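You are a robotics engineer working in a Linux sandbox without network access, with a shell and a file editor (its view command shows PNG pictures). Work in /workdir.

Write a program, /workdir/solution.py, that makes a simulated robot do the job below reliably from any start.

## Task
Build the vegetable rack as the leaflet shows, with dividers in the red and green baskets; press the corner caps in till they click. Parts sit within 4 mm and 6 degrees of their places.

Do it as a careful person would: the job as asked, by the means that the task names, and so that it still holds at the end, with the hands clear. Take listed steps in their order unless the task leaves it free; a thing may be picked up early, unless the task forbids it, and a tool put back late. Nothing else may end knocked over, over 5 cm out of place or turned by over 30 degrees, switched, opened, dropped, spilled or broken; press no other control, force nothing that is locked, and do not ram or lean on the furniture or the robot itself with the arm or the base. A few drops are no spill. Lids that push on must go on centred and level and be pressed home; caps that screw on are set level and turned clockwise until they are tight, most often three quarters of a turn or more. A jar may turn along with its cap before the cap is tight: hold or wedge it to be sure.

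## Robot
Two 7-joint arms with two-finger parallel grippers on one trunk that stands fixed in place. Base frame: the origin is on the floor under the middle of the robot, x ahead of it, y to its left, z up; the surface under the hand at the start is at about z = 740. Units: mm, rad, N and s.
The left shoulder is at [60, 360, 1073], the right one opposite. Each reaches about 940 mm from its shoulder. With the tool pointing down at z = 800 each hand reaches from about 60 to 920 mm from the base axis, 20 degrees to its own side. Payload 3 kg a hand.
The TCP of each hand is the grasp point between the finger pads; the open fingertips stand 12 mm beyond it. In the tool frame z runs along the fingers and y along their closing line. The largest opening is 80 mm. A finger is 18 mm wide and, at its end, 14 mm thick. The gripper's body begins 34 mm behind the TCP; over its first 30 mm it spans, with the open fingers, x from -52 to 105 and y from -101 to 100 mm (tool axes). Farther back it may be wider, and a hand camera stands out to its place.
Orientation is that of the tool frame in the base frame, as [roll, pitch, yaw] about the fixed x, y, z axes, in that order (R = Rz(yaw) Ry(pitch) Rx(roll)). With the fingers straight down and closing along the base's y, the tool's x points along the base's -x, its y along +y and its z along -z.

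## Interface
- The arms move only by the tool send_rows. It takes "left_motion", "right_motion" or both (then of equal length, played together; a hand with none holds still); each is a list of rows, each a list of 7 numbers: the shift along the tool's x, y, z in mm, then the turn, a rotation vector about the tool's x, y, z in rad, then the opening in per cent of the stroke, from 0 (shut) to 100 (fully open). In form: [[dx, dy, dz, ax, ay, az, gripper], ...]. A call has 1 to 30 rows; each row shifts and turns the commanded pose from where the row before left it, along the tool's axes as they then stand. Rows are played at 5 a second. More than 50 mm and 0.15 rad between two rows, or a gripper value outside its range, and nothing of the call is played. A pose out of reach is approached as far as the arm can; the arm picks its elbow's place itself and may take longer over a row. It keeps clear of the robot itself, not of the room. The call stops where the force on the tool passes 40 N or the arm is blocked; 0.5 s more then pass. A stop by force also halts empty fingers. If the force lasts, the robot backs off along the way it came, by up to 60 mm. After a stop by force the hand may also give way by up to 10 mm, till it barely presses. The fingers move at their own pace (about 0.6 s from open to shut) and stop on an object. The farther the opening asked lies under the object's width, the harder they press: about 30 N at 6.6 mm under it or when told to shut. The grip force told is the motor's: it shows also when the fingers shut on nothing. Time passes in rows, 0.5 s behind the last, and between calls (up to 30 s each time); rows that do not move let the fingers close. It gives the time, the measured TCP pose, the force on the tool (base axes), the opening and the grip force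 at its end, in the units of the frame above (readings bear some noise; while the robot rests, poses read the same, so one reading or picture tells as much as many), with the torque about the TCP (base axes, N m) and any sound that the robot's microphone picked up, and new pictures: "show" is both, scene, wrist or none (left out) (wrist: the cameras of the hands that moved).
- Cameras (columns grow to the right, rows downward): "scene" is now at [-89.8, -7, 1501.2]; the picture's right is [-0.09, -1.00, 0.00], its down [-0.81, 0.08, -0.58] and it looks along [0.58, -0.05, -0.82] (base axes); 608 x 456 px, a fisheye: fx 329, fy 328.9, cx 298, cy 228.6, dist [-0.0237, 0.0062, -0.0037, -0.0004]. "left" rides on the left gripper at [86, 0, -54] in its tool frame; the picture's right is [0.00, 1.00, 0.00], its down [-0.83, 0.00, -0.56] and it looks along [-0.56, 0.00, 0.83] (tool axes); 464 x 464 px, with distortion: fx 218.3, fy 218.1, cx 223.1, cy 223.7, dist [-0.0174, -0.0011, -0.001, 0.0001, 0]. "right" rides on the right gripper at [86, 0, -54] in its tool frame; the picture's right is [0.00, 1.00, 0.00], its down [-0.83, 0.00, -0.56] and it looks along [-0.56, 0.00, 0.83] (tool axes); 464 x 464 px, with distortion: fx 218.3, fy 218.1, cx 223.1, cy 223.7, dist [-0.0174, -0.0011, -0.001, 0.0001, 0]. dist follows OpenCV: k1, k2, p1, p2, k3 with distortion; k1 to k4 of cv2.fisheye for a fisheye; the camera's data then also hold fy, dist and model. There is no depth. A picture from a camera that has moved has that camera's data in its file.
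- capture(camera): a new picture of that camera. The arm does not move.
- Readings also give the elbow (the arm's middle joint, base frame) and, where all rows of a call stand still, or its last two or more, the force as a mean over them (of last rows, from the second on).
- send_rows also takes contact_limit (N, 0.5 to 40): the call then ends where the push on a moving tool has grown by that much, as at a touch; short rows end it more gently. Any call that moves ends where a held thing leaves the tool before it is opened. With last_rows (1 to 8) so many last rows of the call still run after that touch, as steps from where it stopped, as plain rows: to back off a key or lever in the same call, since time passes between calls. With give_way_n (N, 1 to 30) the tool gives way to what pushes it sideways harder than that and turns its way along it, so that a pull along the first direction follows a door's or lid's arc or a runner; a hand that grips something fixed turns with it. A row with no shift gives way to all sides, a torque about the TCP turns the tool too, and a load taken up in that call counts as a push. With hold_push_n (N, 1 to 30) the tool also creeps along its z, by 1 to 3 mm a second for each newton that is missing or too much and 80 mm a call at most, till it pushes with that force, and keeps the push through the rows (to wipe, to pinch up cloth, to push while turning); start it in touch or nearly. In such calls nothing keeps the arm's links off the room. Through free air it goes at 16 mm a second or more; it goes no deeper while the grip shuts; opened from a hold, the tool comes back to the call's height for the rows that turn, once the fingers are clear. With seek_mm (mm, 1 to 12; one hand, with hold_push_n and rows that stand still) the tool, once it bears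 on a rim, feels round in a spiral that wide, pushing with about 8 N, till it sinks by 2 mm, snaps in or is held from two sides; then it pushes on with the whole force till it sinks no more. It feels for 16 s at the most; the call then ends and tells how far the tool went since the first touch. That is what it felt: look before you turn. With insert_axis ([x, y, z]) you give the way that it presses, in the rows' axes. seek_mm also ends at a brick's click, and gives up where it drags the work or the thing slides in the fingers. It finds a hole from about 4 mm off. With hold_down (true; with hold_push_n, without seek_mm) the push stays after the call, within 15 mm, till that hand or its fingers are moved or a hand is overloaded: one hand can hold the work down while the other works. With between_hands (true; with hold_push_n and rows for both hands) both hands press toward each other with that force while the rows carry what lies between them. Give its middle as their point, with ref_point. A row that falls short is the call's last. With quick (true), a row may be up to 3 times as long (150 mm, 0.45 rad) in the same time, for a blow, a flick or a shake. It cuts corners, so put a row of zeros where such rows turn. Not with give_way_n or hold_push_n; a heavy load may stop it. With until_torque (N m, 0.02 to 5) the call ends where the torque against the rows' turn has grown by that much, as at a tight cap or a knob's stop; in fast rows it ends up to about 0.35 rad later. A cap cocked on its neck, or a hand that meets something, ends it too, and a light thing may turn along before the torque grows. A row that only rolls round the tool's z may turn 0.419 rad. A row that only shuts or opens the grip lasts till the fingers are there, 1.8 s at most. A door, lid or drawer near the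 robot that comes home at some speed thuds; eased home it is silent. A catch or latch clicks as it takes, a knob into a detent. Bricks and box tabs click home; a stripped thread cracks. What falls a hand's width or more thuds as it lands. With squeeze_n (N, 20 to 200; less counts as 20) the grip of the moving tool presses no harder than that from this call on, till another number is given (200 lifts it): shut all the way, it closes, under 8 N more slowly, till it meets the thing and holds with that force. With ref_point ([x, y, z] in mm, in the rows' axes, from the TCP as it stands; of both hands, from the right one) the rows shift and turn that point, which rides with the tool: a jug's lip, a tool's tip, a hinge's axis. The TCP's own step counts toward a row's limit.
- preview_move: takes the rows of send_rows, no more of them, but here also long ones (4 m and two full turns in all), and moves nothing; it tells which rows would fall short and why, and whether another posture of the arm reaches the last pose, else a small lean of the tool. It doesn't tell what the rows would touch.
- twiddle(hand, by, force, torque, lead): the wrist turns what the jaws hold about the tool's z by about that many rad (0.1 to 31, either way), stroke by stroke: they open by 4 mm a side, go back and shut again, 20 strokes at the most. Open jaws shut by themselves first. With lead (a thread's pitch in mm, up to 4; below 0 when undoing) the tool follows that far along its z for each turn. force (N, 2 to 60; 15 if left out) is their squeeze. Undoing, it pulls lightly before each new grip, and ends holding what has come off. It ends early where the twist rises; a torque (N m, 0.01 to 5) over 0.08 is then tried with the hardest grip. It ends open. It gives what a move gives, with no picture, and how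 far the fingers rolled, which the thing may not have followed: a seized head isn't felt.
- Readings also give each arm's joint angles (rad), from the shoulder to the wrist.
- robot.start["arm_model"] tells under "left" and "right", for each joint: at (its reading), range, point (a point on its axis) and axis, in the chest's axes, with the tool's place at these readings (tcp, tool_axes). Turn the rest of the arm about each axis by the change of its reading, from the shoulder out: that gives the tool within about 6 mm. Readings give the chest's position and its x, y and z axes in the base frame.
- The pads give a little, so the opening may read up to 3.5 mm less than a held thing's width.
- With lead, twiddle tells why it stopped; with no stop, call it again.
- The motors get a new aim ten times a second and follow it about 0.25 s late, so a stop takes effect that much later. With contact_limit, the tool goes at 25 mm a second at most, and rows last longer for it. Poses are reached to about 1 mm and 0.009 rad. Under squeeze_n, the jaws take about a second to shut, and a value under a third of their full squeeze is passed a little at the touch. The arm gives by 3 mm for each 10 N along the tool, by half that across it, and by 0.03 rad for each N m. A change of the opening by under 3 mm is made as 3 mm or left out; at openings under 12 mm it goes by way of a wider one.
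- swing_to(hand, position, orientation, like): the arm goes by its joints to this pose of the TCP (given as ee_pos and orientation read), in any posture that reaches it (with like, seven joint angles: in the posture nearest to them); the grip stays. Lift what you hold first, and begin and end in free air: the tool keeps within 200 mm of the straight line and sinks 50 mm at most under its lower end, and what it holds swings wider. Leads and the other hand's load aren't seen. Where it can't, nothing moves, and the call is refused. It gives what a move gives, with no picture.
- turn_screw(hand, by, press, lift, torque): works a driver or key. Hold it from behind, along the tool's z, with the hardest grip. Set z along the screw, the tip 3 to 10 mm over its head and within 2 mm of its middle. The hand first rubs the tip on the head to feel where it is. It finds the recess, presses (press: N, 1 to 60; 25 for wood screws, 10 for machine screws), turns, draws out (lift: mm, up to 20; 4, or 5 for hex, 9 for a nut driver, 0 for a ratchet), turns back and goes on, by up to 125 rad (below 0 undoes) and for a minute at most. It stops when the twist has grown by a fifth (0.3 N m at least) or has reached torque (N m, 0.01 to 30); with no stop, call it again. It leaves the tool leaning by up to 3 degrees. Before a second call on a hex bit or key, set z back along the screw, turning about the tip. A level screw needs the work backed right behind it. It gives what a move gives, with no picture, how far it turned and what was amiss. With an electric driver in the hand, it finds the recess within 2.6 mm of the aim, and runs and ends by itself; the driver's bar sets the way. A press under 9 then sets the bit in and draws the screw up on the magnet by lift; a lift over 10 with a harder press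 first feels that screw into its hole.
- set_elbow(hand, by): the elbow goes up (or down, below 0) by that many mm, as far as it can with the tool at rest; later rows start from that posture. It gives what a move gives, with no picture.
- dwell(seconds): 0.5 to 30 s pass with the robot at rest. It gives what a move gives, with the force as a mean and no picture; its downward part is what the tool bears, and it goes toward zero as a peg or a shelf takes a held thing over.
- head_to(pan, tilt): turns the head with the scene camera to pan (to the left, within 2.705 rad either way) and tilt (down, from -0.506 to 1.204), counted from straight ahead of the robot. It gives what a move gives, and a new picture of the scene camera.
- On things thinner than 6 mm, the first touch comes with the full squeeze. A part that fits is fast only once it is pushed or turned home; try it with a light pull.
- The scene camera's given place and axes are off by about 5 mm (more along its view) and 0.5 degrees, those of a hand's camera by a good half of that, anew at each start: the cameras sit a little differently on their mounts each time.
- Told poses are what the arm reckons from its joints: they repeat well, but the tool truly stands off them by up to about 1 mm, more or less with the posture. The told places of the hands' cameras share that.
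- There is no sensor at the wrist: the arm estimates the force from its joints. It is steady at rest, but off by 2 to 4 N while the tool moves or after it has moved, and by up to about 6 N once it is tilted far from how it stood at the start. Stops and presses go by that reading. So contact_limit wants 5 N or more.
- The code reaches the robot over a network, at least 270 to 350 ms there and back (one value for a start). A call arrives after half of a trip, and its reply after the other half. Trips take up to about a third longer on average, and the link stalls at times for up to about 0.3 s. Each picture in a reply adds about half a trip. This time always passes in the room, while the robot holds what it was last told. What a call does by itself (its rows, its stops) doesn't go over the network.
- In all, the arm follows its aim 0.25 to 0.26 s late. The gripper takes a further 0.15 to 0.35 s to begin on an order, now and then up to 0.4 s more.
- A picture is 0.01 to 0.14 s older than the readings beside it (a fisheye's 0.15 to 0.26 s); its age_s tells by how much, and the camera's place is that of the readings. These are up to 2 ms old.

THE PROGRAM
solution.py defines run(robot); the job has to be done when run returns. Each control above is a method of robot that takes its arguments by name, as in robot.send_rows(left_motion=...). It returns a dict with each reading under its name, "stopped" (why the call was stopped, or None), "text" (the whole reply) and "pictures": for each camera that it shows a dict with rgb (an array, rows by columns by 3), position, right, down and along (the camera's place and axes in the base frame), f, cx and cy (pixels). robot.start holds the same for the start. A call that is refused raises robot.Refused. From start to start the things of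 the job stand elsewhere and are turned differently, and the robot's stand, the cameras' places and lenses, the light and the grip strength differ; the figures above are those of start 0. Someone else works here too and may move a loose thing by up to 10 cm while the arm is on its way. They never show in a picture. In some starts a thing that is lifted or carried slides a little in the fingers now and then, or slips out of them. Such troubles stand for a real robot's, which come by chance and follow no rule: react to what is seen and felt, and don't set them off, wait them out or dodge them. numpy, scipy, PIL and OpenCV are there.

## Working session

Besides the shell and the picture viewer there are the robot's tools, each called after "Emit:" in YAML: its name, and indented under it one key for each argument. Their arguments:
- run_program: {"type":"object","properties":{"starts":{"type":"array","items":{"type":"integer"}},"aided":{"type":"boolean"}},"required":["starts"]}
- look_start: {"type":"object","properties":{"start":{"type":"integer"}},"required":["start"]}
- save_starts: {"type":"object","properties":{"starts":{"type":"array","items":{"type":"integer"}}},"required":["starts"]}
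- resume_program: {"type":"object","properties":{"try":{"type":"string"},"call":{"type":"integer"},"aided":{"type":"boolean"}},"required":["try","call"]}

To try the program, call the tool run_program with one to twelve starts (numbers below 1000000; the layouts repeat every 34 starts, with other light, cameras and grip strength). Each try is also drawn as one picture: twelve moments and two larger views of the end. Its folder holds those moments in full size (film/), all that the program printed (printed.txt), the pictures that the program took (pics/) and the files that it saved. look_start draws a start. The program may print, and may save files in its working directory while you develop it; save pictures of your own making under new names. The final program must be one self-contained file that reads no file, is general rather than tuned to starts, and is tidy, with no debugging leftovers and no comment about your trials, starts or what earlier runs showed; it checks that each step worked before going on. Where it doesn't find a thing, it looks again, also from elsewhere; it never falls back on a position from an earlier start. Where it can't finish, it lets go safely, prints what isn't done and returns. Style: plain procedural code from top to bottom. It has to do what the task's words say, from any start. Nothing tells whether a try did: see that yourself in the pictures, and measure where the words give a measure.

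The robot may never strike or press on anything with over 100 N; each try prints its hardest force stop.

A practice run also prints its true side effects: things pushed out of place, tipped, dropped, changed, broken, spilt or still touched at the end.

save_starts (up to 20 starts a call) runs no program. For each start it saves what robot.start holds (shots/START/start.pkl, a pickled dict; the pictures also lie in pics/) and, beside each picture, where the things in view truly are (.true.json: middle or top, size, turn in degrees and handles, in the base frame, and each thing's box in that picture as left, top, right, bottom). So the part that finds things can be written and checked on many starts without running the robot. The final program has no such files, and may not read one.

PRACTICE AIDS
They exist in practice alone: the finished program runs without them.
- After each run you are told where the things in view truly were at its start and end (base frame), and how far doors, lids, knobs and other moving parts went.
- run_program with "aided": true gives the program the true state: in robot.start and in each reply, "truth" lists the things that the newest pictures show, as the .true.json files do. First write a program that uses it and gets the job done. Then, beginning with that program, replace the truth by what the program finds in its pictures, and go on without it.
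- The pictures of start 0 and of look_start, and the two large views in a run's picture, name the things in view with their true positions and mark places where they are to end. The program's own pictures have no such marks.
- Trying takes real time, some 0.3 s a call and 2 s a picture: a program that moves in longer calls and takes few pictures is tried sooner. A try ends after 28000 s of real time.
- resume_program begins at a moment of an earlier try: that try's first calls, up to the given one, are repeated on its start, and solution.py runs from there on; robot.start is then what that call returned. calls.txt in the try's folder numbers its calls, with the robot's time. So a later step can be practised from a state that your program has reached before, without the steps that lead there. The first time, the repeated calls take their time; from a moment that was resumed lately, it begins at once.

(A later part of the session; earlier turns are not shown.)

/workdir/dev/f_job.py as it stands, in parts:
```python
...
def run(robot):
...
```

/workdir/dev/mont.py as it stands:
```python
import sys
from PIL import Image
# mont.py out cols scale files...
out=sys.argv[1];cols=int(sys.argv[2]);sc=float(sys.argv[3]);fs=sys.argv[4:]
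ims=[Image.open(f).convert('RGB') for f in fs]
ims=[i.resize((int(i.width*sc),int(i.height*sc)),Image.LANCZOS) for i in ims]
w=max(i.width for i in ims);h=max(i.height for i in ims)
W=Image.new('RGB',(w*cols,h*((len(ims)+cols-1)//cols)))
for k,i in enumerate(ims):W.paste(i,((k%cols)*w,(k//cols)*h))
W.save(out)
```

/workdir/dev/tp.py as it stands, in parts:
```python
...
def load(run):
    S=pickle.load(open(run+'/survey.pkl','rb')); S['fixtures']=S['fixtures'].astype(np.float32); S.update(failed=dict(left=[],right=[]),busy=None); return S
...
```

Emit:
run_program:
  starts: [37,46,54,59,64,36,48,49,50,51,52,65]
  aided: true

```text
start 37: the program ran to its end; ended at 676 s after 277 calls; force stops 0; side effects: none; picture: runs/012_start37/film.png
truly, at the start (base frame, mm): yellow rack basket middle [855.0, 355.0, 777.0], turned -85.0 degrees; green rack basket middle [874.0, -264.0, 777.0], turned 136.0 degrees; rack post middle [685.0, 170.0, 800.0], turned -90.0 degrees; rack post middle [685.0, 235.0, 800.0], turned -90.0 degrees; rack post middle [615.0, 170.0, 800.0], turned -90.0 degrees; rack post middle [615.0, 235.0, 800.0], turned -90.0 degrees; rack post middle [685.0, -130.0, 800.0], turned -90.0 degrees; rack post middle [685.0, -195.0, 800.0], turned -90.0 degrees; rack post middle [615.0, -130.0, 800.0], turned -90.0 degrees; rack post middle [615.0, -195.0, 800.0], turned -90.0 degrees; basket divider middle [650.0, 95.0, 780.0], turned -90.0 degrees; basket divider middle [650.0, 45.0, 780.0], turned -90.0 degrees; basket divider middle [650.0, -5.0, 780.0], turned -90.0 degrees; basket divider middle [650.0, -55.0, 780.0], turned -90.0 degrees; corner cap middle [739.0, 398.0, 765.0], turned 149.0 degrees; corner cap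 middle [640.0, 375.0, 765.0], turned 36.0 degrees
truly, at the end (base frame, mm): yellow rack basket middle [821.0, 19.0, 895.0], turned -90.0 degrees; green rack basket middle [878.0, -262.0, 777.0], turned 136.0 degrees; rack post middle [878.0, 122.0, 950.0], turned -89.0 degrees; rack post middle [762.0, 122.0, 840.0], turned -103.0 degrees; rack post middle [762.0, 122.0, 950.0], turned -89.0 degrees; rack post middle [878.0, 123.0, 840.0], turned -74.0 degrees; rack post middle [879.0, -84.0, 950.0], turned -89.0 degrees; rack post middle [763.0, -84.0, 840.0], turned -90.0 degrees; rack post middle [764.0, -84.0, 950.0], turned -89.0 degrees; basket divider middle [650.0, 95.0, 780.0], turned -90.0 degrees; basket divider middle [821.0, -17.0, 792.0], turned -90.0 degrees; basket divider middle [819.0, 56.0, 792.0], turned -90.0 degrees; basket divider middle [650.0, -55.0, 780.0], turned -90.0 degrees; corner cap middle [640.0, 375.0, 765.0], turned 36.0 degrees; corner cap middle [597.0, -364.0, 765.0], turned -23.0 degrees; corner cap middle [645.0, -274.0, 765.0], turned -105.0 degrees
Trying again: the right arm stopped: out of reach.
Trying again: the right arm stopped: out of reach.
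Trying again: the right arm stopped: out of reach.
Trying again: the right arm stopped: out of reach.
Trying again: the right arm stopped: out of reach.
Trying again: the right arm stopped: out of reach.
Stopped, as a step keeps going wrong.

start 46: the program ran to its end; ended at 734 s after 304 calls; force stops 0; side effects: none; picture: runs/012_start46/film.png
truly, at the start (base frame, mm): yellow rack basket middle [670.0, 245.0, 777.0], turned -90.0 degrees; green rack basket middle [666.0, -391.0, 777.0], turned -102.0 degrees; rack post middle [535.0, 120.0, 800.0], turned -90.0 degrees; rack post middle [535.0, 185.0, 800.0], turned -90.0 degrees; rack post middle [465.0, 120.0, 800.0], turned -90.0 degrees; rack post middle [465.0, 185.0, 800.0], turned -90.0 degrees; rack post middle [535.0, -180.0, 800.0], turned -90.0 degrees; rack post middle [535.0, -245.0, 800.0], turned -90.0 degrees; rack post middle [465.0, -180.0, 800.0], turned -90.0 degrees; rack post middle [465.0, -245.0, 800.0], turned -90.0 degrees; basket divider middle [500.0, 45.0, 780.0], turned -90.0 degrees; basket divider middle [500.0, -5.0, 780.0], turned -90.0 degrees; basket divider middle [500.0, -55.0, 780.0], turned -90.0 degrees; basket divider middle [500.0, -105.0, 780.0], turned -90.0 degrees; corner cap middle [405.0, 318.0, 753.0], turned 61.0 degrees; corner cap middle [575.0, 82.0, 765.0], turned 179.0 degrees
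truly, at the end (base frame, mm): yellow rack basket middle [671.0, -30.0, 895.0], turned -90.0 degrees; green rack basket middle [671.0, -30.0, 1005.0], turned -90.0 degrees; rack post middle [728.0, 72.0, 840.0], turned -90.0 degrees; rack post middle [613.0, 72.0, 950.0], turned -76.0 degrees; rack post middle [729.0, 73.0, 950.0], turned -70.0 degrees; rack post middle [612.0, 73.0, 840.0], turned -60.0 degrees; rack post middle [613.0, -134.0, 950.0], turned -90.0 degrees; rack post middle [612.0, -133.0, 840.0], turned -90.0 degrees; basket divider middle [671.0, 6.0, 1012.0], turned -90.0 degrees; basket divider middle [670.0, 6.0, 792.0], turned -90.0 degrees; basket divider middle [671.0, -67.0, 792.0], turned -90.0 degrees; basket divider middle [671.0, -67.0, 1012.0], turned -90.0 degrees; corner cap middle [729.0, 73.0, 1032.0], turned 46.0 degrees; corner cap middle [613.0, -133.0, 1032.0], turned -167.0 degrees; corner cap middle [729.0, -133.0, 1032.0], turned 95.0 degrees; corner cap middle [613.0, 73.0, 1032.0], turned 129.0 degrees
The rack is built. 4

start 54: the program ran to its end; ended at 631 s after 243 calls; force stops 0; side effects: none; picture: runs/012_start54/film.png
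truly, at the start (base frame, mm): yellow rack basket middle [554.0, 350.0, 777.0], turned 98.0 degrees; green rack basket middle [611.0, -319.0, 777.0], turned 48.0 degrees; rack post middle [435.0, 170.0, 800.0], turned -90.0 degrees; rack post middle [435.0, 235.0, 800.0], turned -90.0 degrees; rack post middle [365.0, 170.0, 800.0], turned -90.0 degrees; rack post middle [365.0, 235.0, 800.0], turned -90.0 degrees; rack post middle [435.0, -130.0, 800.0], turned -90.0 degrees; rack post middle [435.0, -195.0, 800.0], turned -90.0 degrees; rack post middle [365.0, -130.0, 800.0], turned -90.0 degrees; rack post middle [365.0, -195.0, 800.0], turned -90.0 degrees; basket divider middle [400.0, 95.0, 780.0], turned -90.0 degrees; basket divider middle [400.0, 45.0, 780.0], turned -90.0 degrees; basket divider middle [400.0, -5.0, 780.0], turned -90.0 degrees; basket divider middle [400.0, -55.0, 780.0], turned -90.0 degrees; corner cap middle [334.0, 285.0, 765.0], turned 159.0 degrees; corner cap middle [305.0, 338.0, 751.0], turned -54.0 degrees
truly, at the end (base frame, mm): yellow rack basket middle [570.0, 19.0, 895.0], turned 90.0 degrees; green rack basket middle [570.0, 19.0, 1005.0], turned 90.0 degrees; rack post middle [628.0, 122.0, 950.0], turned -75.0 degrees; rack post middle [512.0, 122.0, 840.0], turned -89.0 degrees; rack post middle [512.0, 122.0, 950.0], turned -75.0 degrees; rack post middle [628.0, 122.0, 840.0], turned -90.0 degrees; rack post middle [628.0, -84.0, 950.0], turned -104.0 degrees; rack post middle [512.0, -84.0, 950.0], turned -90.0 degrees; rack post middle [512.0, -84.0, 840.0], turned -75.0 degrees; basket divider middle [571.0, -16.0, 1012.0], turned -90.0 degrees; basket divider middle [569.0, 55.0, 792.0], turned -90.0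 degrees; basket divider middle [569.0, -17.0, 792.0], turned -90.0 degrees; basket divider middle [413.0, -41.0, 774.0], turned 148.0 degrees; corner cap middle [334.0, 285.0, 765.0], turned 159.0 degrees; corner cap middle [305.0, 338.0, 751.0], turned -54.0 degrees; corner cap middle [365.0, 234.0, 769.0], turned -133.0 degrees
Trying again: the divider slipped out.
Stopped, as no grip gets a divider to its place.

start 59: the program ran to its end; ended at 709 s after 298 calls; force stops 0; side effects: none; picture: runs/012_start59/film.png
truly, at the start (base frame, mm): yellow rack basket middle [570.0, 245.0, 777.0], turned -90.0 degrees; green rack basket middle [577.0, -336.0, 777.0], turned 101.0 degrees; rack post middle [435.0, 120.0, 800.0], turned -90.0 degrees; rack post middle [435.0, 185.0, 800.0], turned -90.0 degrees; rack post middle [365.0, 120.0, 800.0], turned -90.0 degrees; rack post middle [365.0, 185.0, 800.0], turned -90.0 degrees; rack post middle [435.0, -180.0, 800.0], turned -90.0 degrees; rack post middle [435.0, -245.0, 800.0], turned -90.0 degrees; rack post middle [365.0, -180.0, 800.0], turned -90.0 degrees; rack post middle [365.0, -245.0, 800.0], turned -90.0 degrees; basket divider middle [400.0, 45.0, 780.0], turned -90.0 degrees; basket divider middle [400.0, -5.0, 780.0], turned -90.0 degrees; basket divider middle [400.0, -55.0, 780.0], turned -90.0 degrees; basket divider middle [400.0, -105.0, 780.0], turned -90.0 degrees; corner cap middle [367.0, 348.0, 765.0], turned -170.0 degrees; corner cap middle [304.0, 207.0, 751.0], turned -92.0 degrees
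truly, at the end (base frame, mm): yellow rack basket middle [571.0, -30.0, 895.0], turned -90.0 degrees; green rack basket middle [572.0, -30.0, 1005.0], turned 91.0 degrees; rack post middle [512.0, 72.0, 840.0], turned -105.0 degrees; rack post middle [513.0, 72.0, 950.0], turned -91.0 degrees; rack post middle [629.0, 73.0, 950.0], turned -75.0 degrees; rack post middle [514.0, -134.0, 840.0], turned -89.0 degrees; rack post middle [628.0, 73.0, 840.0], turned -105.0 degrees; rack post middle [514.0, -134.0, 950.0], turned -89.0 degrees; basket divider middle [572.0, 5.0, 1012.0], turned -89.0 degrees; basket divider middle [570.0, 6.0, 792.0], turned -90.0 degrees; basket divider middle [570.0, -67.0, 792.0], turned -90.0 degrees; basket divider middle [572.0, -66.0, 1012.0], turned -89.0 degrees; corner cap middle [629.0, 73.0, 1032.0], turned 146.0 degrees; corner cap middle [513.0, 72.0, 1032.0], turned 10.0 degrees; corner cap middle [515.0, -134.0, 1032.0], turned 6.0 degrees; corner cap middle [631.0, -133.0, 1032.0], turned -179.0 degrees
The rack is built. 4

start 64: the program ran to its end; ended at 216 s after 71 calls; force stops 0; side effects: none; picture: runs/012_start64/film.png
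truly, at the start (base frame, mm): yellow rack basket middle [570.0, 245.0, 777.0], turned -90.0 degrees; green rack basket middle [671.0, -309.0, 776.0], turned -28.0 degrees; rack post middle [435.0, 120.0, 800.0], turned -90.0 degrees; rack post middle [435.0, 185.0, 800.0], turned -90.0 degrees; rack post middle [365.0, 120.0, 800.0], turned -90.0 degrees; rack post middle [365.0, 185.0, 800.0], turned -90.0 degrees; rack post middle [435.0, -180.0, 800.0], turned -90.0 degrees; rack post middle [435.0, -245.0, 800.0], turned -90.0 degrees; rack post middle [365.0, -180.0, 800.0], turned -90.0 degrees; rack post middle [365.0, -245.0, 800.0], turned -90.0 degrees; basket divider middle [400.0, 45.0, 780.0], turned -90.0 degrees; basket divider middle [400.0, -5.0, 780.0], turned -90.0 degrees; basket divider middle [400.0, -55.0, 780.0], turned -90.0 degrees; basket divider middle [400.0, -105.0, 780.0], turned -90.0 degrees; corner cap middle [330.0, 251.0, 765.0], turned 15.0 degrees; corner cap middle [430.0, 348.0, 765.0], turned -91.0 degrees
truly, at the end (base frame, mm): yellow rack basket middle [570.0, 245.0, 777.0], turned -90.0 degrees; green rack basket middle [671.0, -309.0, 776.0], turned -28.0 degrees; rack post middle [435.0, 120.0, 800.0], turned -90.0 degrees; rack post middle [435.0, 185.0, 800.0], turned -90.0 degrees; rack post middle [365.0, 120.0, 800.0], turned -90.0 degrees; rack post middle [365.0, 185.0, 800.0], turned -90.0 degrees; rack post middle [435.0, -180.0, 800.0], turned -90.0 degrees; rack post middle [435.0, -245.0, 800.0], turned -90.0 degrees; rack post middle [365.0, -180.0, 800.0], turned -90.0 degrees; rack post middle [365.0, -245.0, 800.0], turned -90.0 degrees; basket divider middle [400.0, 45.0, 780.0], turned -90.0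 degrees; basket divider middle [400.0, -5.0, 780.0], turned -90.0 degrees; basket divider middle [400.0, -55.0, 780.0], turned -90.0 degrees; basket divider middle [400.0, -105.0, 780.0], turned -90.0 degrees; corner cap middle [330.0, 251.0, 765.0], turned 15.0 degrees; corner cap middle [430.0, 348.0, 765.0], turned -91.0 degrees
Stopped, as a green basket can't be found.

start 36: the program ran to its end; ended at 644 s after 306 calls; force stops 0; side effects: none; picture: runs/012_start36/film.png
truly, at the start (base frame, mm): yellow rack basket middle [569.0, 272.0, 777.0], turned -78.0 degrees; green rack basket middle [583.0, -366.0, 777.0], turned 93.0 degrees; rack post middle [435.0, 120.0, 800.0], turned -90.0 degrees; rack post middle [435.0, 185.0, 800.0], turned -90.0 degrees; rack post middle [365.0, 120.0, 800.0], turned -90.0 degrees; rack post middle [365.0, 185.0, 800.0], turned -90.0 degrees; rack post middle [435.0, -180.0, 800.0], turned -90.0 degrees; rack post middle [435.0, -245.0, 800.0], turned -90.0 degrees; rack post middle [365.0, -180.0, 800.0], turned -90.0 degrees; rack post middle [365.0, -245.0, 800.0], turned -90.0 degrees; basket divider middle [400.0, 45.0, 780.0], turned -90.0 degrees; basket divider middle [400.0, -5.0, 780.0], turned -90.0 degrees; basket divider middle [400.0, -55.0, 780.0], turned -90.0 degrees; basket divider middle [400.0, -105.0, 780.0], turned -90.0 degrees; corner cap middle [391.0, 304.0, 765.0], turned -131.0 degrees; corner cap middle [403.0, 248.0, 765.0], turned 132.0 degrees
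truly, at the end (base frame, mm): yellow rack basket middle [571.0, -30.0, 895.0], turned -90.0 degrees; green rack basket middle [571.0, -30.0, 1005.0], turned 90.0 degrees; rack post middle [513.0, 73.0, 950.0], turned -90.0 degrees; rack post middle [629.0, -133.0, 950.0], turned -90.0 degrees; rack post middle [512.0, -133.0, 840.0], turned -90.0 degrees; rack post middle [513.0, 73.0, 840.0], turned -90.0 degrees; rack post middle [513.0, -133.0, 950.0], turned -60.0 degrees; basket divider middle [571.0, 6.0, 1012.0], turned -90.0 degrees; basket divider middle [570.0, 6.0, 792.0], turned -90.0 degrees; basket divider middle [570.0, -67.0, 792.0], turned -90.0 degrees; basket divider middle [570.0, -66.0, 1012.0], turned -90.0 degrees; corner cap middle [513.0, 72.0, 1032.0], turned 139.0 degrees; corner cap middle [629.0, 73.0, 1032.0], turned 132.0 degrees; corner cap middle [629.0, -133.0, 1032.0], turned 84.0 degrees; corner cap middle [513.0, -134.0, 1032.0], turned 164.0 degrees; chai holder middle [430.0, 790.0, 749.0], turned -90.0 degrees
The rack is built. 4

start 48: the program ran to its end; ended at 280 s after 84 calls; force stops 0; side effects: none; picture: runs/012_start48/film.png
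truly, at the start (base frame, mm): yellow rack basket middle [595.0, 357.0, 777.0], turned -83.0 degrees; green rack basket middle [607.0, -312.0, 777.0], turned 58.0 degrees; rack post middle [435.0, 170.0, 800.0], turned -90.0 degrees; rack post middle [435.0, 235.0, 800.0], turned -90.0 degrees; rack post middle [365.0, 170.0, 800.0], turned -90.0 degrees; rack post middle [365.0, 235.0, 800.0], turned -90.0 degrees; rack post middle [435.0, -130.0, 800.0], turned -90.0 degrees; rack post middle [435.0, -195.0, 800.0], turned -90.0 degrees; rack post middle [365.0, -130.0, 800.0], turned -90.0 degrees; rack post middle [365.0, -195.0, 800.0], turned -90.0 degrees; basket divider middle [400.0, 95.0, 780.0], turned -90.0 degrees; basket divider middle [400.0, 45.0, 780.0], turned -90.0 degrees; basket divider middle [400.0, -5.0, 780.0], turned -90.0 degrees; basket divider middle [400.0, -55.0, 780.0], turned -90.0 degrees; corner cap middle [340.0, 275.0, 765.0], turned 174.0 degrees; corner cap middle [305.0, 322.0, 753.0], turned -131.0 degrees
truly, at the end (base frame, mm): yellow rack basket middle [595.0, 357.0, 777.0], turned -83.0 degrees; green rack basket middle [607.0, -312.0, 777.0], turned 58.0 degrees; rack post middle [435.0, 170.0, 800.0], turned -90.0 degrees; rack post middle [435.0, 235.0, 800.0], turned -90.0 degrees; rack post middle [365.0, 170.0, 800.0], turned -90.0 degrees; rack post middle [365.0, 235.0, 800.0], turned -90.0 degrees; rack post middle [435.0, -130.0, 800.0], turned -90.0 degrees; rack post middle [435.0, -195.0, 800.0], turned -90.0 degrees; rack post middle [365.0, -130.0, 800.0], turned -90.0 degrees; rack post middle [365.0, -195.0, 800.0], turned -90.0 degrees; basket divider middle [400.0, 95.0, 780.0], turned -90.0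 degrees; basket divider middle [384.0, 46.0, 774.0], turned -87.0 degrees; basket divider middle [400.0, -5.0, 780.0], turned -90.0 degrees; basket divider middle [400.0, -55.0, 780.0], turned -90.0 degrees; corner cap middle [340.0, 275.0, 765.0], turned 174.0 degrees; corner cap middle [305.0, 322.0, 753.0], turned -131.0 degrees
Stopped, as a divider can't be found.

start 49: the program ran to its end; ended at 581 s after 275 calls; force stops 0; side effects: none; picture: runs/012_start49/film.png
truly, at the start (base frame, mm): yellow rack basket middle [670.0, 245.0, 777.0], turned -90.0 degrees; green rack basket middle [718.0, -282.0, 777.0], turned -164.0 degrees; rack post middle [535.0, 120.0, 800.0], turned -90.0 degrees; rack post middle [535.0, 185.0, 800.0], turned -90.0 degrees; rack post middle [465.0, 120.0, 800.0], turned -90.0 degrees; rack post middle [465.0, 185.0, 800.0], turned -90.0 degrees; rack post middle [535.0, -180.0, 800.0], turned -90.0 degrees; rack post middle [535.0, -245.0, 800.0], turned -90.0 degrees; rack post middle [465.0, -180.0, 800.0], turned -90.0 degrees; rack post middle [465.0, -245.0, 800.0], turned -90.0 degrees; basket divider middle [500.0, 45.0, 780.0], turned -90.0 degrees; basket divider middle [500.0, -5.0, 780.0], turned -90.0 degrees; basket divider middle [500.0, -55.0, 780.0], turned -90.0 degrees; basket divider middle [500.0, -105.0, 780.0], turned -90.0 degrees; corner cap middle [422.0, 155.0, 765.0], turned 116.0 degrees; corner cap middle [770.0, 121.0, 753.0], turned 68.0 degrees
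truly, at the end (base frame, mm): yellow rack basket middle [671.0, -30.0, 895.0], turned -90.0 degrees; green rack basket middle [671.0, -30.0, 1005.0], turned -90.0 degrees; rack post middle [613.0, 73.0, 950.0], turned -90.0 degrees; rack post middle [728.0, 73.0, 840.0], turned -91.0 degrees; rack post middle [613.0, -133.0, 950.0], turned -91.0 degrees; rack post middle [729.0, 73.0, 950.0], turned -89.0 degrees; rack post middle [612.0, 73.0, 840.0], turned -73.0 degrees; rack post middle [613.0, -133.0, 840.0], turned -90.0 degrees; basket divider middle [671.0, 5.0, 1012.0], turned -90.0 degrees; basket divider middle [671.0, 6.0, 792.0], turned -90.0 degrees; basket divider middle [671.0, -66.0, 792.0], turned -90.0 degrees; basket divider middle [671.0, -66.0, 1012.0], turned -90.0 degrees; corner cap middle [729.0, 73.0, 1032.0], turned 131.0 degrees; corner cap middle [770.0, 121.0, 753.0], turned 68.0 degrees; corner cap middle [613.0, -133.0, 1032.0], turned -68.0 degrees; corner cap middle [729.0, -133.0, 1032.0], turned 5.0 degrees
Stopped, as no grip gets a cap to its place.

start 50: the program did not end by itself; ended at 77 s after 28 calls; force stops 0; side effects: none; picture: runs/012_start50/film.png
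truly, at the start (base frame, mm): yellow rack basket middle [520.0, 295.0, 777.0], turned -90.0 degrees; green rack basket middle [526.0, -306.0, 777.0], turned 88.0 degrees; rack post middle [385.0, 170.0, 800.0], turned -90.0 degrees; rack post middle [385.0, 235.0, 800.0], turned -90.0 degrees; rack post middle [315.0, 170.0, 800.0], turned -90.0 degrees; rack post middle [315.0, 235.0, 800.0], turned -90.0 degrees; rack post middle [385.0, -130.0, 800.0], turned -90.0 degrees; rack post middle [385.0, -195.0, 800.0], turned -90.0 degrees; rack post middle [315.0, -130.0, 800.0], turned -90.0 degrees; rack post middle [315.0, -195.0, 800.0], turned -90.0 degrees; basket divider middle [350.0, 95.0, 780.0], turned -90.0 degrees; basket divider middle [350.0, 45.0, 780.0], turned -90.0 degrees; basket divider middle [350.0, -5.0, 780.0], turned -90.0 degrees; basket divider middle [350.0, -55.0, 780.0], turned -90.0 degrees; corner cap middle [397.0, 354.0, 765.0], turned 135.0 degrees; corner cap middle [256.0, 321.0, 753.0], turned 21.0 degrees
truly, at the end (base frame, mm): yellow rack basket middle [520.0, 295.0, 777.0], turned -90.0 degrees; green rack basket middle [526.0, -306.0, 777.0], turned 88.0 degrees; rack post middle [385.0, 170.0, 800.0], turned -90.0 degrees; rack post middle [385.0, 235.0, 800.0], turned -90.0 degrees; rack post middle [315.0, 170.0, 800.0], turned -90.0 degrees; rack post middle [315.0, 235.0, 800.0], turned -90.0 degrees; rack post middle [385.0, -130.0, 800.0], turned -90.0 degrees; rack post middle [385.0, -195.0, 800.0], turned -90.0 degrees; rack post middle [315.0, -130.0, 800.0], turned -90.0 degrees; rack post middle [315.0, -195.0, 800.0], turned -90.0 degrees; basket divider middle [350.0, 95.0, 780.0], turned -90.0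 degrees; basket divider middle [350.0, 45.0, 780.0], turned -90.0 degrees; basket divider middle [350.0, -5.0, 780.0], turned -90.0 degrees; basket divider middle [350.0, -55.0, 780.0], turned -90.0 degrees; corner cap middle [397.0, 354.0, 765.0], turned 135.0 degrees; corner cap middle [256.0, 321.0, 753.0], turned 21.0 degrees

start 51: the program did not end by itself; ended at 78 s after 28 calls; force stops 0; side effects: none; picture: runs/012_start51/film.png
truly, at the start (base frame, mm): yellow rack basket middle [520.0, 245.0, 777.0], turned -90.0 degrees; green rack basket middle [540.0, -391.0, 777.0], turned 100.0 degrees; rack post middle [385.0, 120.0, 800.0], turned -90.0 degrees; rack post middle [385.0, 185.0, 800.0], turned -90.0 degrees; rack post middle [315.0, 120.0, 800.0], turned -90.0 degrees; rack post middle [315.0, 185.0, 800.0], turned -90.0 degrees; rack post middle [385.0, -180.0, 800.0], turned -90.0 degrees; rack post middle [385.0, -245.0, 800.0], turned -90.0 degrees; rack post middle [315.0, -180.0, 800.0], turned -90.0 degrees; rack post middle [315.0, -245.0, 800.0], turned -90.0 degrees; basket divider middle [350.0, 45.0, 780.0], turned -90.0 degrees; basket divider middle [350.0, -5.0, 780.0], turned -90.0 degrees; basket divider middle [350.0, -55.0, 780.0], turned -90.0 degrees; basket divider middle [350.0, -105.0, 780.0], turned -90.0 degrees; corner cap middle [398.0, 286.0, 765.0], turned -104.0 degrees; corner cap middle [253.0, 140.0, 753.0], turned 131.0 degrees
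truly, at the end (base frame, mm): yellow rack basket middle [520.0, 245.0, 777.0], turned -90.0 degrees; green rack basket middle [540.0, -391.0, 777.0], turned 100.0 degrees; rack post middle [385.0, 120.0, 800.0], turned -90.0 degrees; rack post middle [385.0, 185.0, 800.0], turned -90.0 degrees; rack post middle [315.0, 120.0, 800.0], turned -90.0 degrees; rack post middle [315.0, 185.0, 800.0], turned -90.0 degrees; rack post middle [385.0, -180.0, 800.0], turned -90.0 degrees; rack post middle [385.0, -245.0, 800.0], turned -90.0 degrees; rack post middle [315.0, -180.0, 800.0], turned -90.0 degrees; rack post middle [315.0, -245.0, 800.0], turned -90.0 degrees; basket divider middle [350.0, 45.0, 780.0], turned -90.0 degrees; basket divider middle [350.0, -5.0, 780.0], turned -90.0 degrees; basket divider middle [350.0, -55.0, 780.0], turned -90.0 degrees; basket divider middle [350.0, -105.0, 780.0], turned -90.0 degrees; corner cap middle [398.0, 286.0, 765.0], turned -104.0 degrees; corner cap middle [253.0, 140.0, 753.0], turned 131.0 degrees

start 52: the program ran to its end; ended at 511 s after 191 calls; force stops 0; side effects: none; picture: runs/012_start52/film.png
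truly, at the start (base frame, mm): yellow rack basket middle [566.0, 322.0, 777.0], turned -93.0 degrees; green rack basket middle [563.0, -372.0, 777.0], turned -135.0 degrees; rack post middle [385.0, 120.0, 800.0], turned -90.0 degrees; rack post middle [385.0, 185.0, 800.0], turned -90.0 degrees; rack post middle [315.0, 120.0, 800.0], turned -90.0 degrees; rack post middle [315.0, 185.0, 800.0], turned -90.0 degrees; rack post middle [385.0, -180.0, 800.0], turned -90.0 degrees; rack post middle [385.0, -245.0, 800.0], turned -90.0 degrees; rack post middle [315.0, -180.0, 800.0], turned -90.0 degrees; rack post middle [315.0, -245.0, 800.0], turned -90.0 degrees; basket divider middle [350.0, 45.0, 780.0], turned -90.0 degrees; basket divider middle [350.0, -5.0, 780.0], turned -90.0 degrees; basket divider middle [350.0, -55.0, 780.0], turned -90.0 degrees; basket divider middle [350.0, -105.0, 780.0], turned -90.0 degrees; corner cap middle [566.0, 152.0, 765.0], turned 118.0 degrees; corner cap middle [316.0, 295.0, 765.0], turned -96.0 degrees
truly, at the end (base frame, mm): yellow rack basket middle [566.0, 322.0, 777.0], turned -93.0 degrees; green rack basket middle [563.0, -372.0, 777.0], turned -135.0 degrees; rack post middle [385.0, 120.0, 800.0], turned -90.0 degrees; rack post middle [385.0, 185.0, 800.0], turned -90.0 degrees; rack post middle [315.0, 120.0, 800.0], turned -90.0 degrees; rack post middle [315.0, 185.0, 800.0], turned -90.0 degrees; rack post middle [385.0, -180.0, 800.0], turned -90.0 degrees; rack post middle [385.0, -245.0, 800.0], turned -90.0 degrees; rack post middle [315.0, -180.0, 800.0], turned -90.0 degrees; rack post middle [315.0, -245.0, 800.0], turned -90.0 degrees; basket divider middle [350.0, 45.0, 780.0], turned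 -90.0 degrees; basket divider middle [512.0, 7.0, 815.0], turned -91.0 degrees; basket divider middle [521.0, -67.0, 792.0], turned -90.0 degrees; basket divider middle [350.0, -105.0, 780.0], turned -90.0 degrees; corner cap middle [566.0, 152.0, 765.0], turned 118.0 degrees; corner cap middle [316.0, 295.0, 765.0], turned -96.0 degrees
Trying again: the divider slipped out.
Trying again: the divider has been moved.
Stopped, as a divider can't be found.

start 65: the program ran to its end; ended at 779 s after 307 calls; force stops 0; side effects: none; picture: runs/012_start65/film.png
truly, at the start (base frame, mm): yellow rack basket middle [486.0, 432.0, 777.0], turned -18.0 degrees; green rack basket middle [538.0, -224.0, 777.0], turned 77.0 degrees; rack post middle [385.0, 220.0, 800.0], turned -90.0 degrees; rack post middle [385.0, 285.0, 800.0], turned -90.0 degrees; rack post middle [315.0, 220.0, 800.0], turned -90.0 degrees; rack post middle [315.0, 285.0, 800.0], turned -90.0 degrees; rack post middle [385.0, -80.0, 800.0], turned -90.0 degrees; rack post middle [385.0, -145.0, 800.0], turned -90.0 degrees; rack post middle [315.0, -80.0, 800.0], turned -90.0 degrees; rack post middle [315.0, -145.0, 800.0], turned -90.0 degrees; basket divider middle [350.0, 145.0, 780.0], turned -90.0 degrees; basket divider middle [350.0, 95.0, 780.0], turned -90.0 degrees; basket divider middle [350.0, 45.0, 780.0], turned -90.0 degrees; basket divider middle [350.0, -5.0, 780.0], turned -90.0 degrees; corner cap middle [619.0, 244.0, 753.0], turned -96.0 degrees; corner cap middle [250.0, 135.0, 753.0], turned -9.0 degrees
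truly, at the end (base frame, mm): yellow rack basket middle [521.0, 70.0, 895.0], turned -90.0 degrees; green rack basket middle [522.0, 69.0, 1005.0], turned 90.0 degrees; rack post middle [463.0, 173.0, 840.0], turned -105.0 degrees; rack post middle [580.0, -33.0, 950.0], turned -105.0 degrees; rack post middle [464.0, -34.0, 950.0], turned -120.0 degrees; rack post middle [579.0, -33.0, 840.0], turned -89.0 degrees; rack post middle [463.0, 172.0, 950.0], turned -45.0 degrees; rack post middle [463.0, -33.0, 840.0], turned -60.0 degrees; basket divider middle [523.0, 105.0, 1012.0], turned -90.0 degrees; basket divider middle [521.0, 106.0, 792.0], turned -90.0 degrees; basket divider middle [521.0, 34.0, 792.0], turned -90.0 degrees; basket divider middle [522.0, 33.0, 1012.0], turned -90.0 degrees; corner cap middle [580.0, 172.0, 1032.0], turned -35.0 degrees; corner cap middle [464.0, -34.0, 1032.0], turned 51.0 degrees; corner cap middle [464.0, 172.0, 1032.0], turned -122.0 degrees; corner cap middle [580.0, -34.0, 1032.0], turned 95.0 degrees
The rack is built. 4
```

```bash
cd /workdir/dev && python3 sm.py 012
```

```text
012_start36 cpu 139.172127954 real 872.5630438327789 {'CAL': 0.83, 'PRE': 0.58, 'HELD': 0.71, 'RACK': 0.13, 'HOME': 0.73}
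   194: PRE yellow 0.58 [-0.59 0.08 0.13] | err [0. 0.77 0.28] tilt 0/0
   293: RACK yellow 0.13 [7.12 4.59 0.02] -0.035 | err [6.91 5.31 0.02] tilt 0/0
012_start37 cpu 111.119323074 real 882.730144739151 {'CAL': 0.82, 'PRE': 0.66, 'HELD': 0.68, 'RACK': 0.83, 'HOME': 0.58}
   51: FIND post 0.67 [615.75 169.57 800.02] 1.0 True True
   56: FIND cap 0.62 [ 891.63 -368.3 764.52] -0.0 True True
   57: FIND cap 0.61 [736.66 397.8 763.72] 1.0 True True
   194: HOME yellow 0.92 [ 0.32 -3.47 -0.2 ] [ 0. -0. 0.01] | err [ 0.49 -0.52 -0.21] tilt 0/0
   208: DOWN post (0, 0) False -0.4
   250: HOME post 0.58 [-0.15 -0.55 0.26] [-0. 0. -0.] | err [0.25 0.24 0.25] tilt 0/0
   265: DOWN post (0, 0) False -0.4
   277: 200 r 22 t 536.0 [827.2, -295.7, 1015.0] [3.134, ] right hand out of reach, approached as far as the arm can: row 6 (row 6: the arm is stretched; short by 7.0 mm and 0.0
   278: HITCH the right arm stopped: out of reach
   294: 214 r 22 t 559.9 [825.5, -293.8, 1027.0] [3.14, ] right hand out of reach, approached as far as the arm can: row 7 (row 7: the arm is stretched; short by 33.0 mm and 0.
   295: HITCH the right arm stopped: out of reach
   311: 228 r 22 t 584.9 [826.2, -294.0, 1025.6] [-3.138, ] right hand out of reach, approached as far as the arm can: row 7 (row 7: the arm is stretched; short by 35.0 mm and 0.
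   312: HITCH the right arm stopped: out of reach
   328: 242 r 22 t 608.6 [828.5, -293.5, 1013.6] [-3.142, ] right hand out of reach, approached as far as the arm can: row 6 (row 6: the arm is stretched; short by 7.0 mm and 0.0
012_start46 cpu 144.040732869 real 960.8687636852264 {'CAL': 0.88, 'PRE': 0.69, 'HELD': 0.66, 'RACK': 0.79, 'HOME': 0.72}
   57: FIND cap 0.52 [ 745.67 -315.56 764.51] 0.0 True True
   145: DOWN cap (0, 0) True -3.2
012_start48 cpu 80.562656433 real 549.0958731174469 {'CAL': 0.91, 'PRE': 0.75}
   66: 37 l 9 t 101.9 [444.9, 42.2, 878.3] [3.14, ] stopped in row 4 (left hand): the held thing left the tool; the commanded pose is now the measured one
   67: HITCH the left arm stopped: stopped in row 4 (left hand): the held thing left the tool; the commanded pose is now the measured one
   74: FIND divider 0.63 [399.75 -50.56 783.96] 1.0 False True
   75: FIND divider 0.55 [403.34 -2.5 784.17] 1.0 False True
   89: FIND divider 0.64 [398.3 -52.02 783.33] 1.0 False True
   90: FIND divider 0.57 [398.52 -2.89 783.35] 1.0 False True
012_start49 cpu 133.655117218 real 821.3063554763794 {'CAL': 0.79, 'PRE': 0.7, 'HELD': 0.61, 'RACK': 0.79, 'HOME': 0.61}
   56: FIND cap 0.56 [770.43 118.51 752.4 ] -0.0 True True
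   142: HELD post 0.85 [ 2.9 -1.46 11.28] [0.01 0.08 0. ] | err [ 0.45 -1.46 -0.38] tilt 5/4
012_start50 FIND post 0.34 [665.03 360.72 763.01] 0. {'CAL': 0.83}
012_start51 FIND post 0.39 [649.77 415.42 763.02] -0 {'CAL': 0.81}
012_start52 cpu 109.890329522 real 666.0868647098541 {'CAL': 0.88, 'PRE': 0.21, 'HELD': 0.98, 'RACK': 0.94, 'HOME': 0.97}
   83: 50 r 9 t 142.8 [520.1, 6.4, 871.0] [3.136, ] stopped in row 9 (right hand): the held thing left the tool; the commanded pose is now the measured one
   84: HITCH the right arm stopped: stopped in row 9 (right hand): the held thing left the tool; the commanded pose is now the measured one
   92: FIND divider 0.6 [526.35 -67.09 779.87] 1.0 False False
   93: FIND divider 0.54 [512.7 -17.87 791.82] 1.0 True True
   107: FIND divider 0.65 [ 348.71 -106.62 783.81] 1.0 False True
   108: FIND divider 0.6 [349.52 39.14 783.8 ] 1.0 False True
   131: FIND divider 0.65 [528.7 34.9 784.18] 1.0 True True
   135: PRE divider 0.21 [-4.5 -5.96 -0.02] | err [ 12.2 21.94 -30.84] tilt 0/25
   144: FIND divider 0.57 [533.16 -40.03 768. ] 1.0 True False
   145: FIND divider 0.54 [515.82 -21.33 791.57] 1.0 True True
   159: FIND divider 0.6 [346.24 39.79 783.79] 1.0 False True
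   160: FIND divider 0.56 [ 349.94 -107.24 783.99] 1.0 False True
   183: FIND divider 0.58 [527.85 33.02 784.29] 1.0 True True
   187: PRE divider 0.31 [-3.82 -2.08 -0.05] | err [ 12.03 23.94 -30.76] tilt 0/25
012_start54 cpu 134.891121171 real 870.6520462036133 {'CAL': 0.86, 'PRE': 0.55, 'HELD': 0.77, 'RACK': 0.85, 'HOME': 0.73}
   57: FIND cap 0.54 [ 643.9 -394.02 762.95] 0.47 True False
   132: HOME cap 0.74 [-0.08 -1.84 -4.16] [ 0. -0. -0.] | err [ 30.52 -48.79 2.34] tilt 0/0
   194: PRE yellow 0.55 [0.25 0.51 0.42] | err [-0.5 -0.42 -0.27] tilt 0/0
   307: 222 r 18 t 583.4 [400.0, -54.3, 983.3] [3.136, ] stopped in row 5 (right hand): the held thing left the tool; the commanded pose is now the measured one
   308: HITCH the right arm stopped: stopped in row 5 (right hand): the held thing left the tool; the commanded pose is now the measured one
012_start59 cpu 135.992677802 real 942.9137141704559 {'CAL': 0.86, 'PRE': 0.69, 'HELD': 0.76, 'RACK': 0.83, 'HOME': 0.79}
   381: PREVIEW 19 right hand would fall short: row 11 (row 11: the arm would meet the other arm; short by 7.0 mm and 0.0 rad; another posture of the arm reaches the last pose)
   383: PREVIEW 19 right hand would fall short: row 11 (row 11: the arm would meet the other arm; short by 6.0 mm and 0.0 rad; another posture of the arm reaches the last pose)
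   385: PREVIEW 20 right hand would fall short: row 11 (row 11: the arm would meet the other arm; short by 7.0 mm and 0.0 rad; another posture of the arm reaches the last pose)
   396: HELD cap 0.94 [-3.03 -0.27 -0.83] [-0. -0.04 -0. ] | err [ 0.69 2.08 -2.07] tilt 2/2
012_start64 cpu 67.869384571 real 495.82340574264526 {'CAL': 0.89}
012_start65 cpu 139.862123525 real 968.6354506015778 {'CAL': 0.92, 'PRE': 0.73, 'HELD': 0.7, 'RACK': 0.45, 'HOME': 0.73}
   43: FIND divider 0.51 [355.72 71.47 780.01] 1.0 True True
   56: FIND cap 0.67 [619.94 245.27 751.98] 1.0 True True
   201: RACK red 0.45 [ 0.73 -0.09 -0. ] -0.001 
```

```bash
cd /workdir/runs && tail -8 012_start50/printed.txt; grep FIND 012_start50/log.txt | sed 's/  */ /g' | tail -22; sed -n 60,66p 012_start48/log.txt | cut -c1-170; sed -n 79,83p 012_start52/log.txt | cut -c1-170;  sed -n 303,307p 012_start54/log.txt | cut -c1-170; ls 012_start48/pics | grep png | sed -n 17,21p; cd ..; python3 - <<'E'
import glob,subprocess
f=[]
for s,n in((48,37),(52,50),(54,222)):
    import pickle
    R=pickle.load(open(f'runs/012_start{s}/rec.pkl','rb')); P=sorted(glob.glob(f'runs/012_start{s}/pics/*.png'))[3:]
    f+=[p for r,p in zip(R,P) if r['n']>n][:3]
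print(f); subprocess.run(['python3','dev/mont.py','v/a.png','3','1']+f)
E
```

```text
FIND green 0.7 [ 527.37 -305.19 801.89] 1.0 True True
FIND green 0.47 [ 528.11 -281.21 801.92] 1.0 True True
FIND yellow 0.73 [519.57 295.57 801.51] 1.0 True True
FIND yellow 0.53 [519.54 271.5 801.69] 1.0 True True
FIND divider 0.94 [349.61 -4.55 779.92] 1.0 True True
FIND divider 0.94 [350.05 -54.1 779.85] 1.0 True True
FIND divider 0.91 [349.8 45.52 780.02] 1.0 True True
FIND divider 0.9 [350.05 95.59 780.14] 1.0 True True
FIND divider 0.46 [355.24 70.37 779.84] 1.0 True True
FIND post 0.86 [ 315.6 -129.05 799.94] 1.0 True True
FIND post 0.84 [ 385.56 -128.72 799.96] 1.0 True True
FIND post 0.84 [ 315.81 -194.23 800.02] 1.0 True True
FIND post 0.83 [ 385.82 -193.79 800.05] 1.0 True True
FIND post 0.82 [314.81 170.3 800.05] 1.0 True True
FIND post 0.81 [384.96 170.7 799.99] 1.0 True True
FIND post 0.81 [384.23 235.68 799.94] 1.0 True True
FIND post 0.78 [314.39 234.9 799.98] 1.0 True True
FIND post 0.34 [665.03 360.72 763.01] 0.0 True False
32 l 23  t 92.1 [401.7, 45.2, 849.2] [3.14, 0.002, 3.14] F [-0.1, -0.6, -1.8] w 23.8 q [ 0.1   0.23  0.61  2.51 -0.3   0.46  0.96]
33 capture left taken
PRE divider 0.75 [-0.47  0.02  0.13] | err [ 0.1  -0.27 -0.23] tilt 0/0
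34 l 1  t 95.5 [400.6, 45.0, 828.1] [3.142, 0.002, 3.14] F [1.2, -0.8, 0.3] w 23.8 q [ 0.14  0.29  0.55  2.5  -0.38  0.41  1.02]
35 l 7 9 t 98.1 [400.0, 44.9, 797.3] [-3.14, 0.0, 3.141] F [-1.8, -1.6, -0.9] w 23.8 q [ 0.21  0.38  0.46  2.48 -0.49  0.35  1.1 ]
36 l 1  t 99.9 [400.0, 44.8, 797.5] [-3.14, 0.002, 3.14] F [-1.9, -2.0, -1.2] w 3.5 q [ 0.21  0.38  0.46  2.48 -0.49  0.35  1.1 ]
37 l 9  t 101.9 [444.9, 42.2, 878.3] [3.14, -0.003, 3.142] F [-0.9, -0.9, 0.6] w 0.0 q [ 0.06  0.23  0.61  2.4  -0.24  0.58  0.86] stopped in row 4 (left hand): the held 
PRE divider 0.94 [0.29 1.21 0.01] | err [ 1.26  0.07 -0.3 ] tilt 0/0
47 r 1  t 136.5 [351.3, -4.2, 827.8] [-3.14, -0.007, 3.137] F [-0.6, -0.4, 0.1] w 24.4 q [ 0.12  0.32  0.69  2.5  -0.48  0.44  1.23]
48 r 7 9 t 138.8 [351.5, -5.5, 797.2] [-3.14, 0.002, 3.138] F [2.4, -0.9, 2.5] w 24.4 q [ 0.21  0.4   0.57  2.48 -0.62  0.38  1.33]
49 r 1  t 140.2 [351.5, -5.4, 797.5] [-3.14, 0.002, 3.138] F [2.0, -0.7, 2.3] w 3.4 q [ 0.21  0.4   0.57  2.48 -0.62  0.38  1.33]
50 r 9  t 142.8 [520.1, 6.4, 871.0] [3.136, -0.004, -3.139] F [0.1, 0.1, 1.8] w 0.0 q [ 0.04  0.5   0.65  2.06 -0.45  0.72  0.97] stopped in row 9 (right hand): the held 
PRE divider 0.97 [ 0.65  1.33 -0.12] | err [-0.2   0.54 -0.12] tilt 0/0
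219 r 1  t 577.0 [400.5, -54.9, 828.1] [-3.136, 0.004, -3.14] F [-0.9, -0.9, -0.6] w 23.8 q [ 0.    0.3   0.66  2.52 -0.47  0.42  1.07]
220 r 7 9 t 579.5 [400.3, -53.9, 798.1] [3.138, 0.004, -3.14] F [-0.7, -2.1, 0.0] w 23.8 q [ 0.09  0.39  0.55  2.49 -0.59  0.36  1.16]
221 r 1  t 581.4 [400.2, -54.3, 798.2] [3.138, -0.002, -3.14] F [-0.4, -2.5, 0.1] w 3.4 q [ 0.08  0.39  0.56  2.49 -0.58  0.37  1.15]
222 r 18  t 583.4 [400.0, -54.3, 983.3] [3.136, -0.002, -3.14] F [-2.5, -0.7, -1.0] w 0.0 q [-0.12 -0.22  0.85  2.48  0.23  0.82  0.56] stopped in row 5 (right hand): the
046_left.png
054_left.png
056_left.png
059_left.png
062_left.png
['runs/012_start48/pics/054_left.png', 'runs/012_start48/pics/056_left.png', 'runs/012_start48/pics/059_left.png', 'runs/012_start52/pics/070_left.png', 'runs/012_start52/pics/073_left.png', 'runs/012_start52/pics/075_left.png', 'runs/012_start54/pics/265_right.png', 'runs/012_start54/pics/267_right.png', 'runs/012_start54/pics/269_right.png']
```

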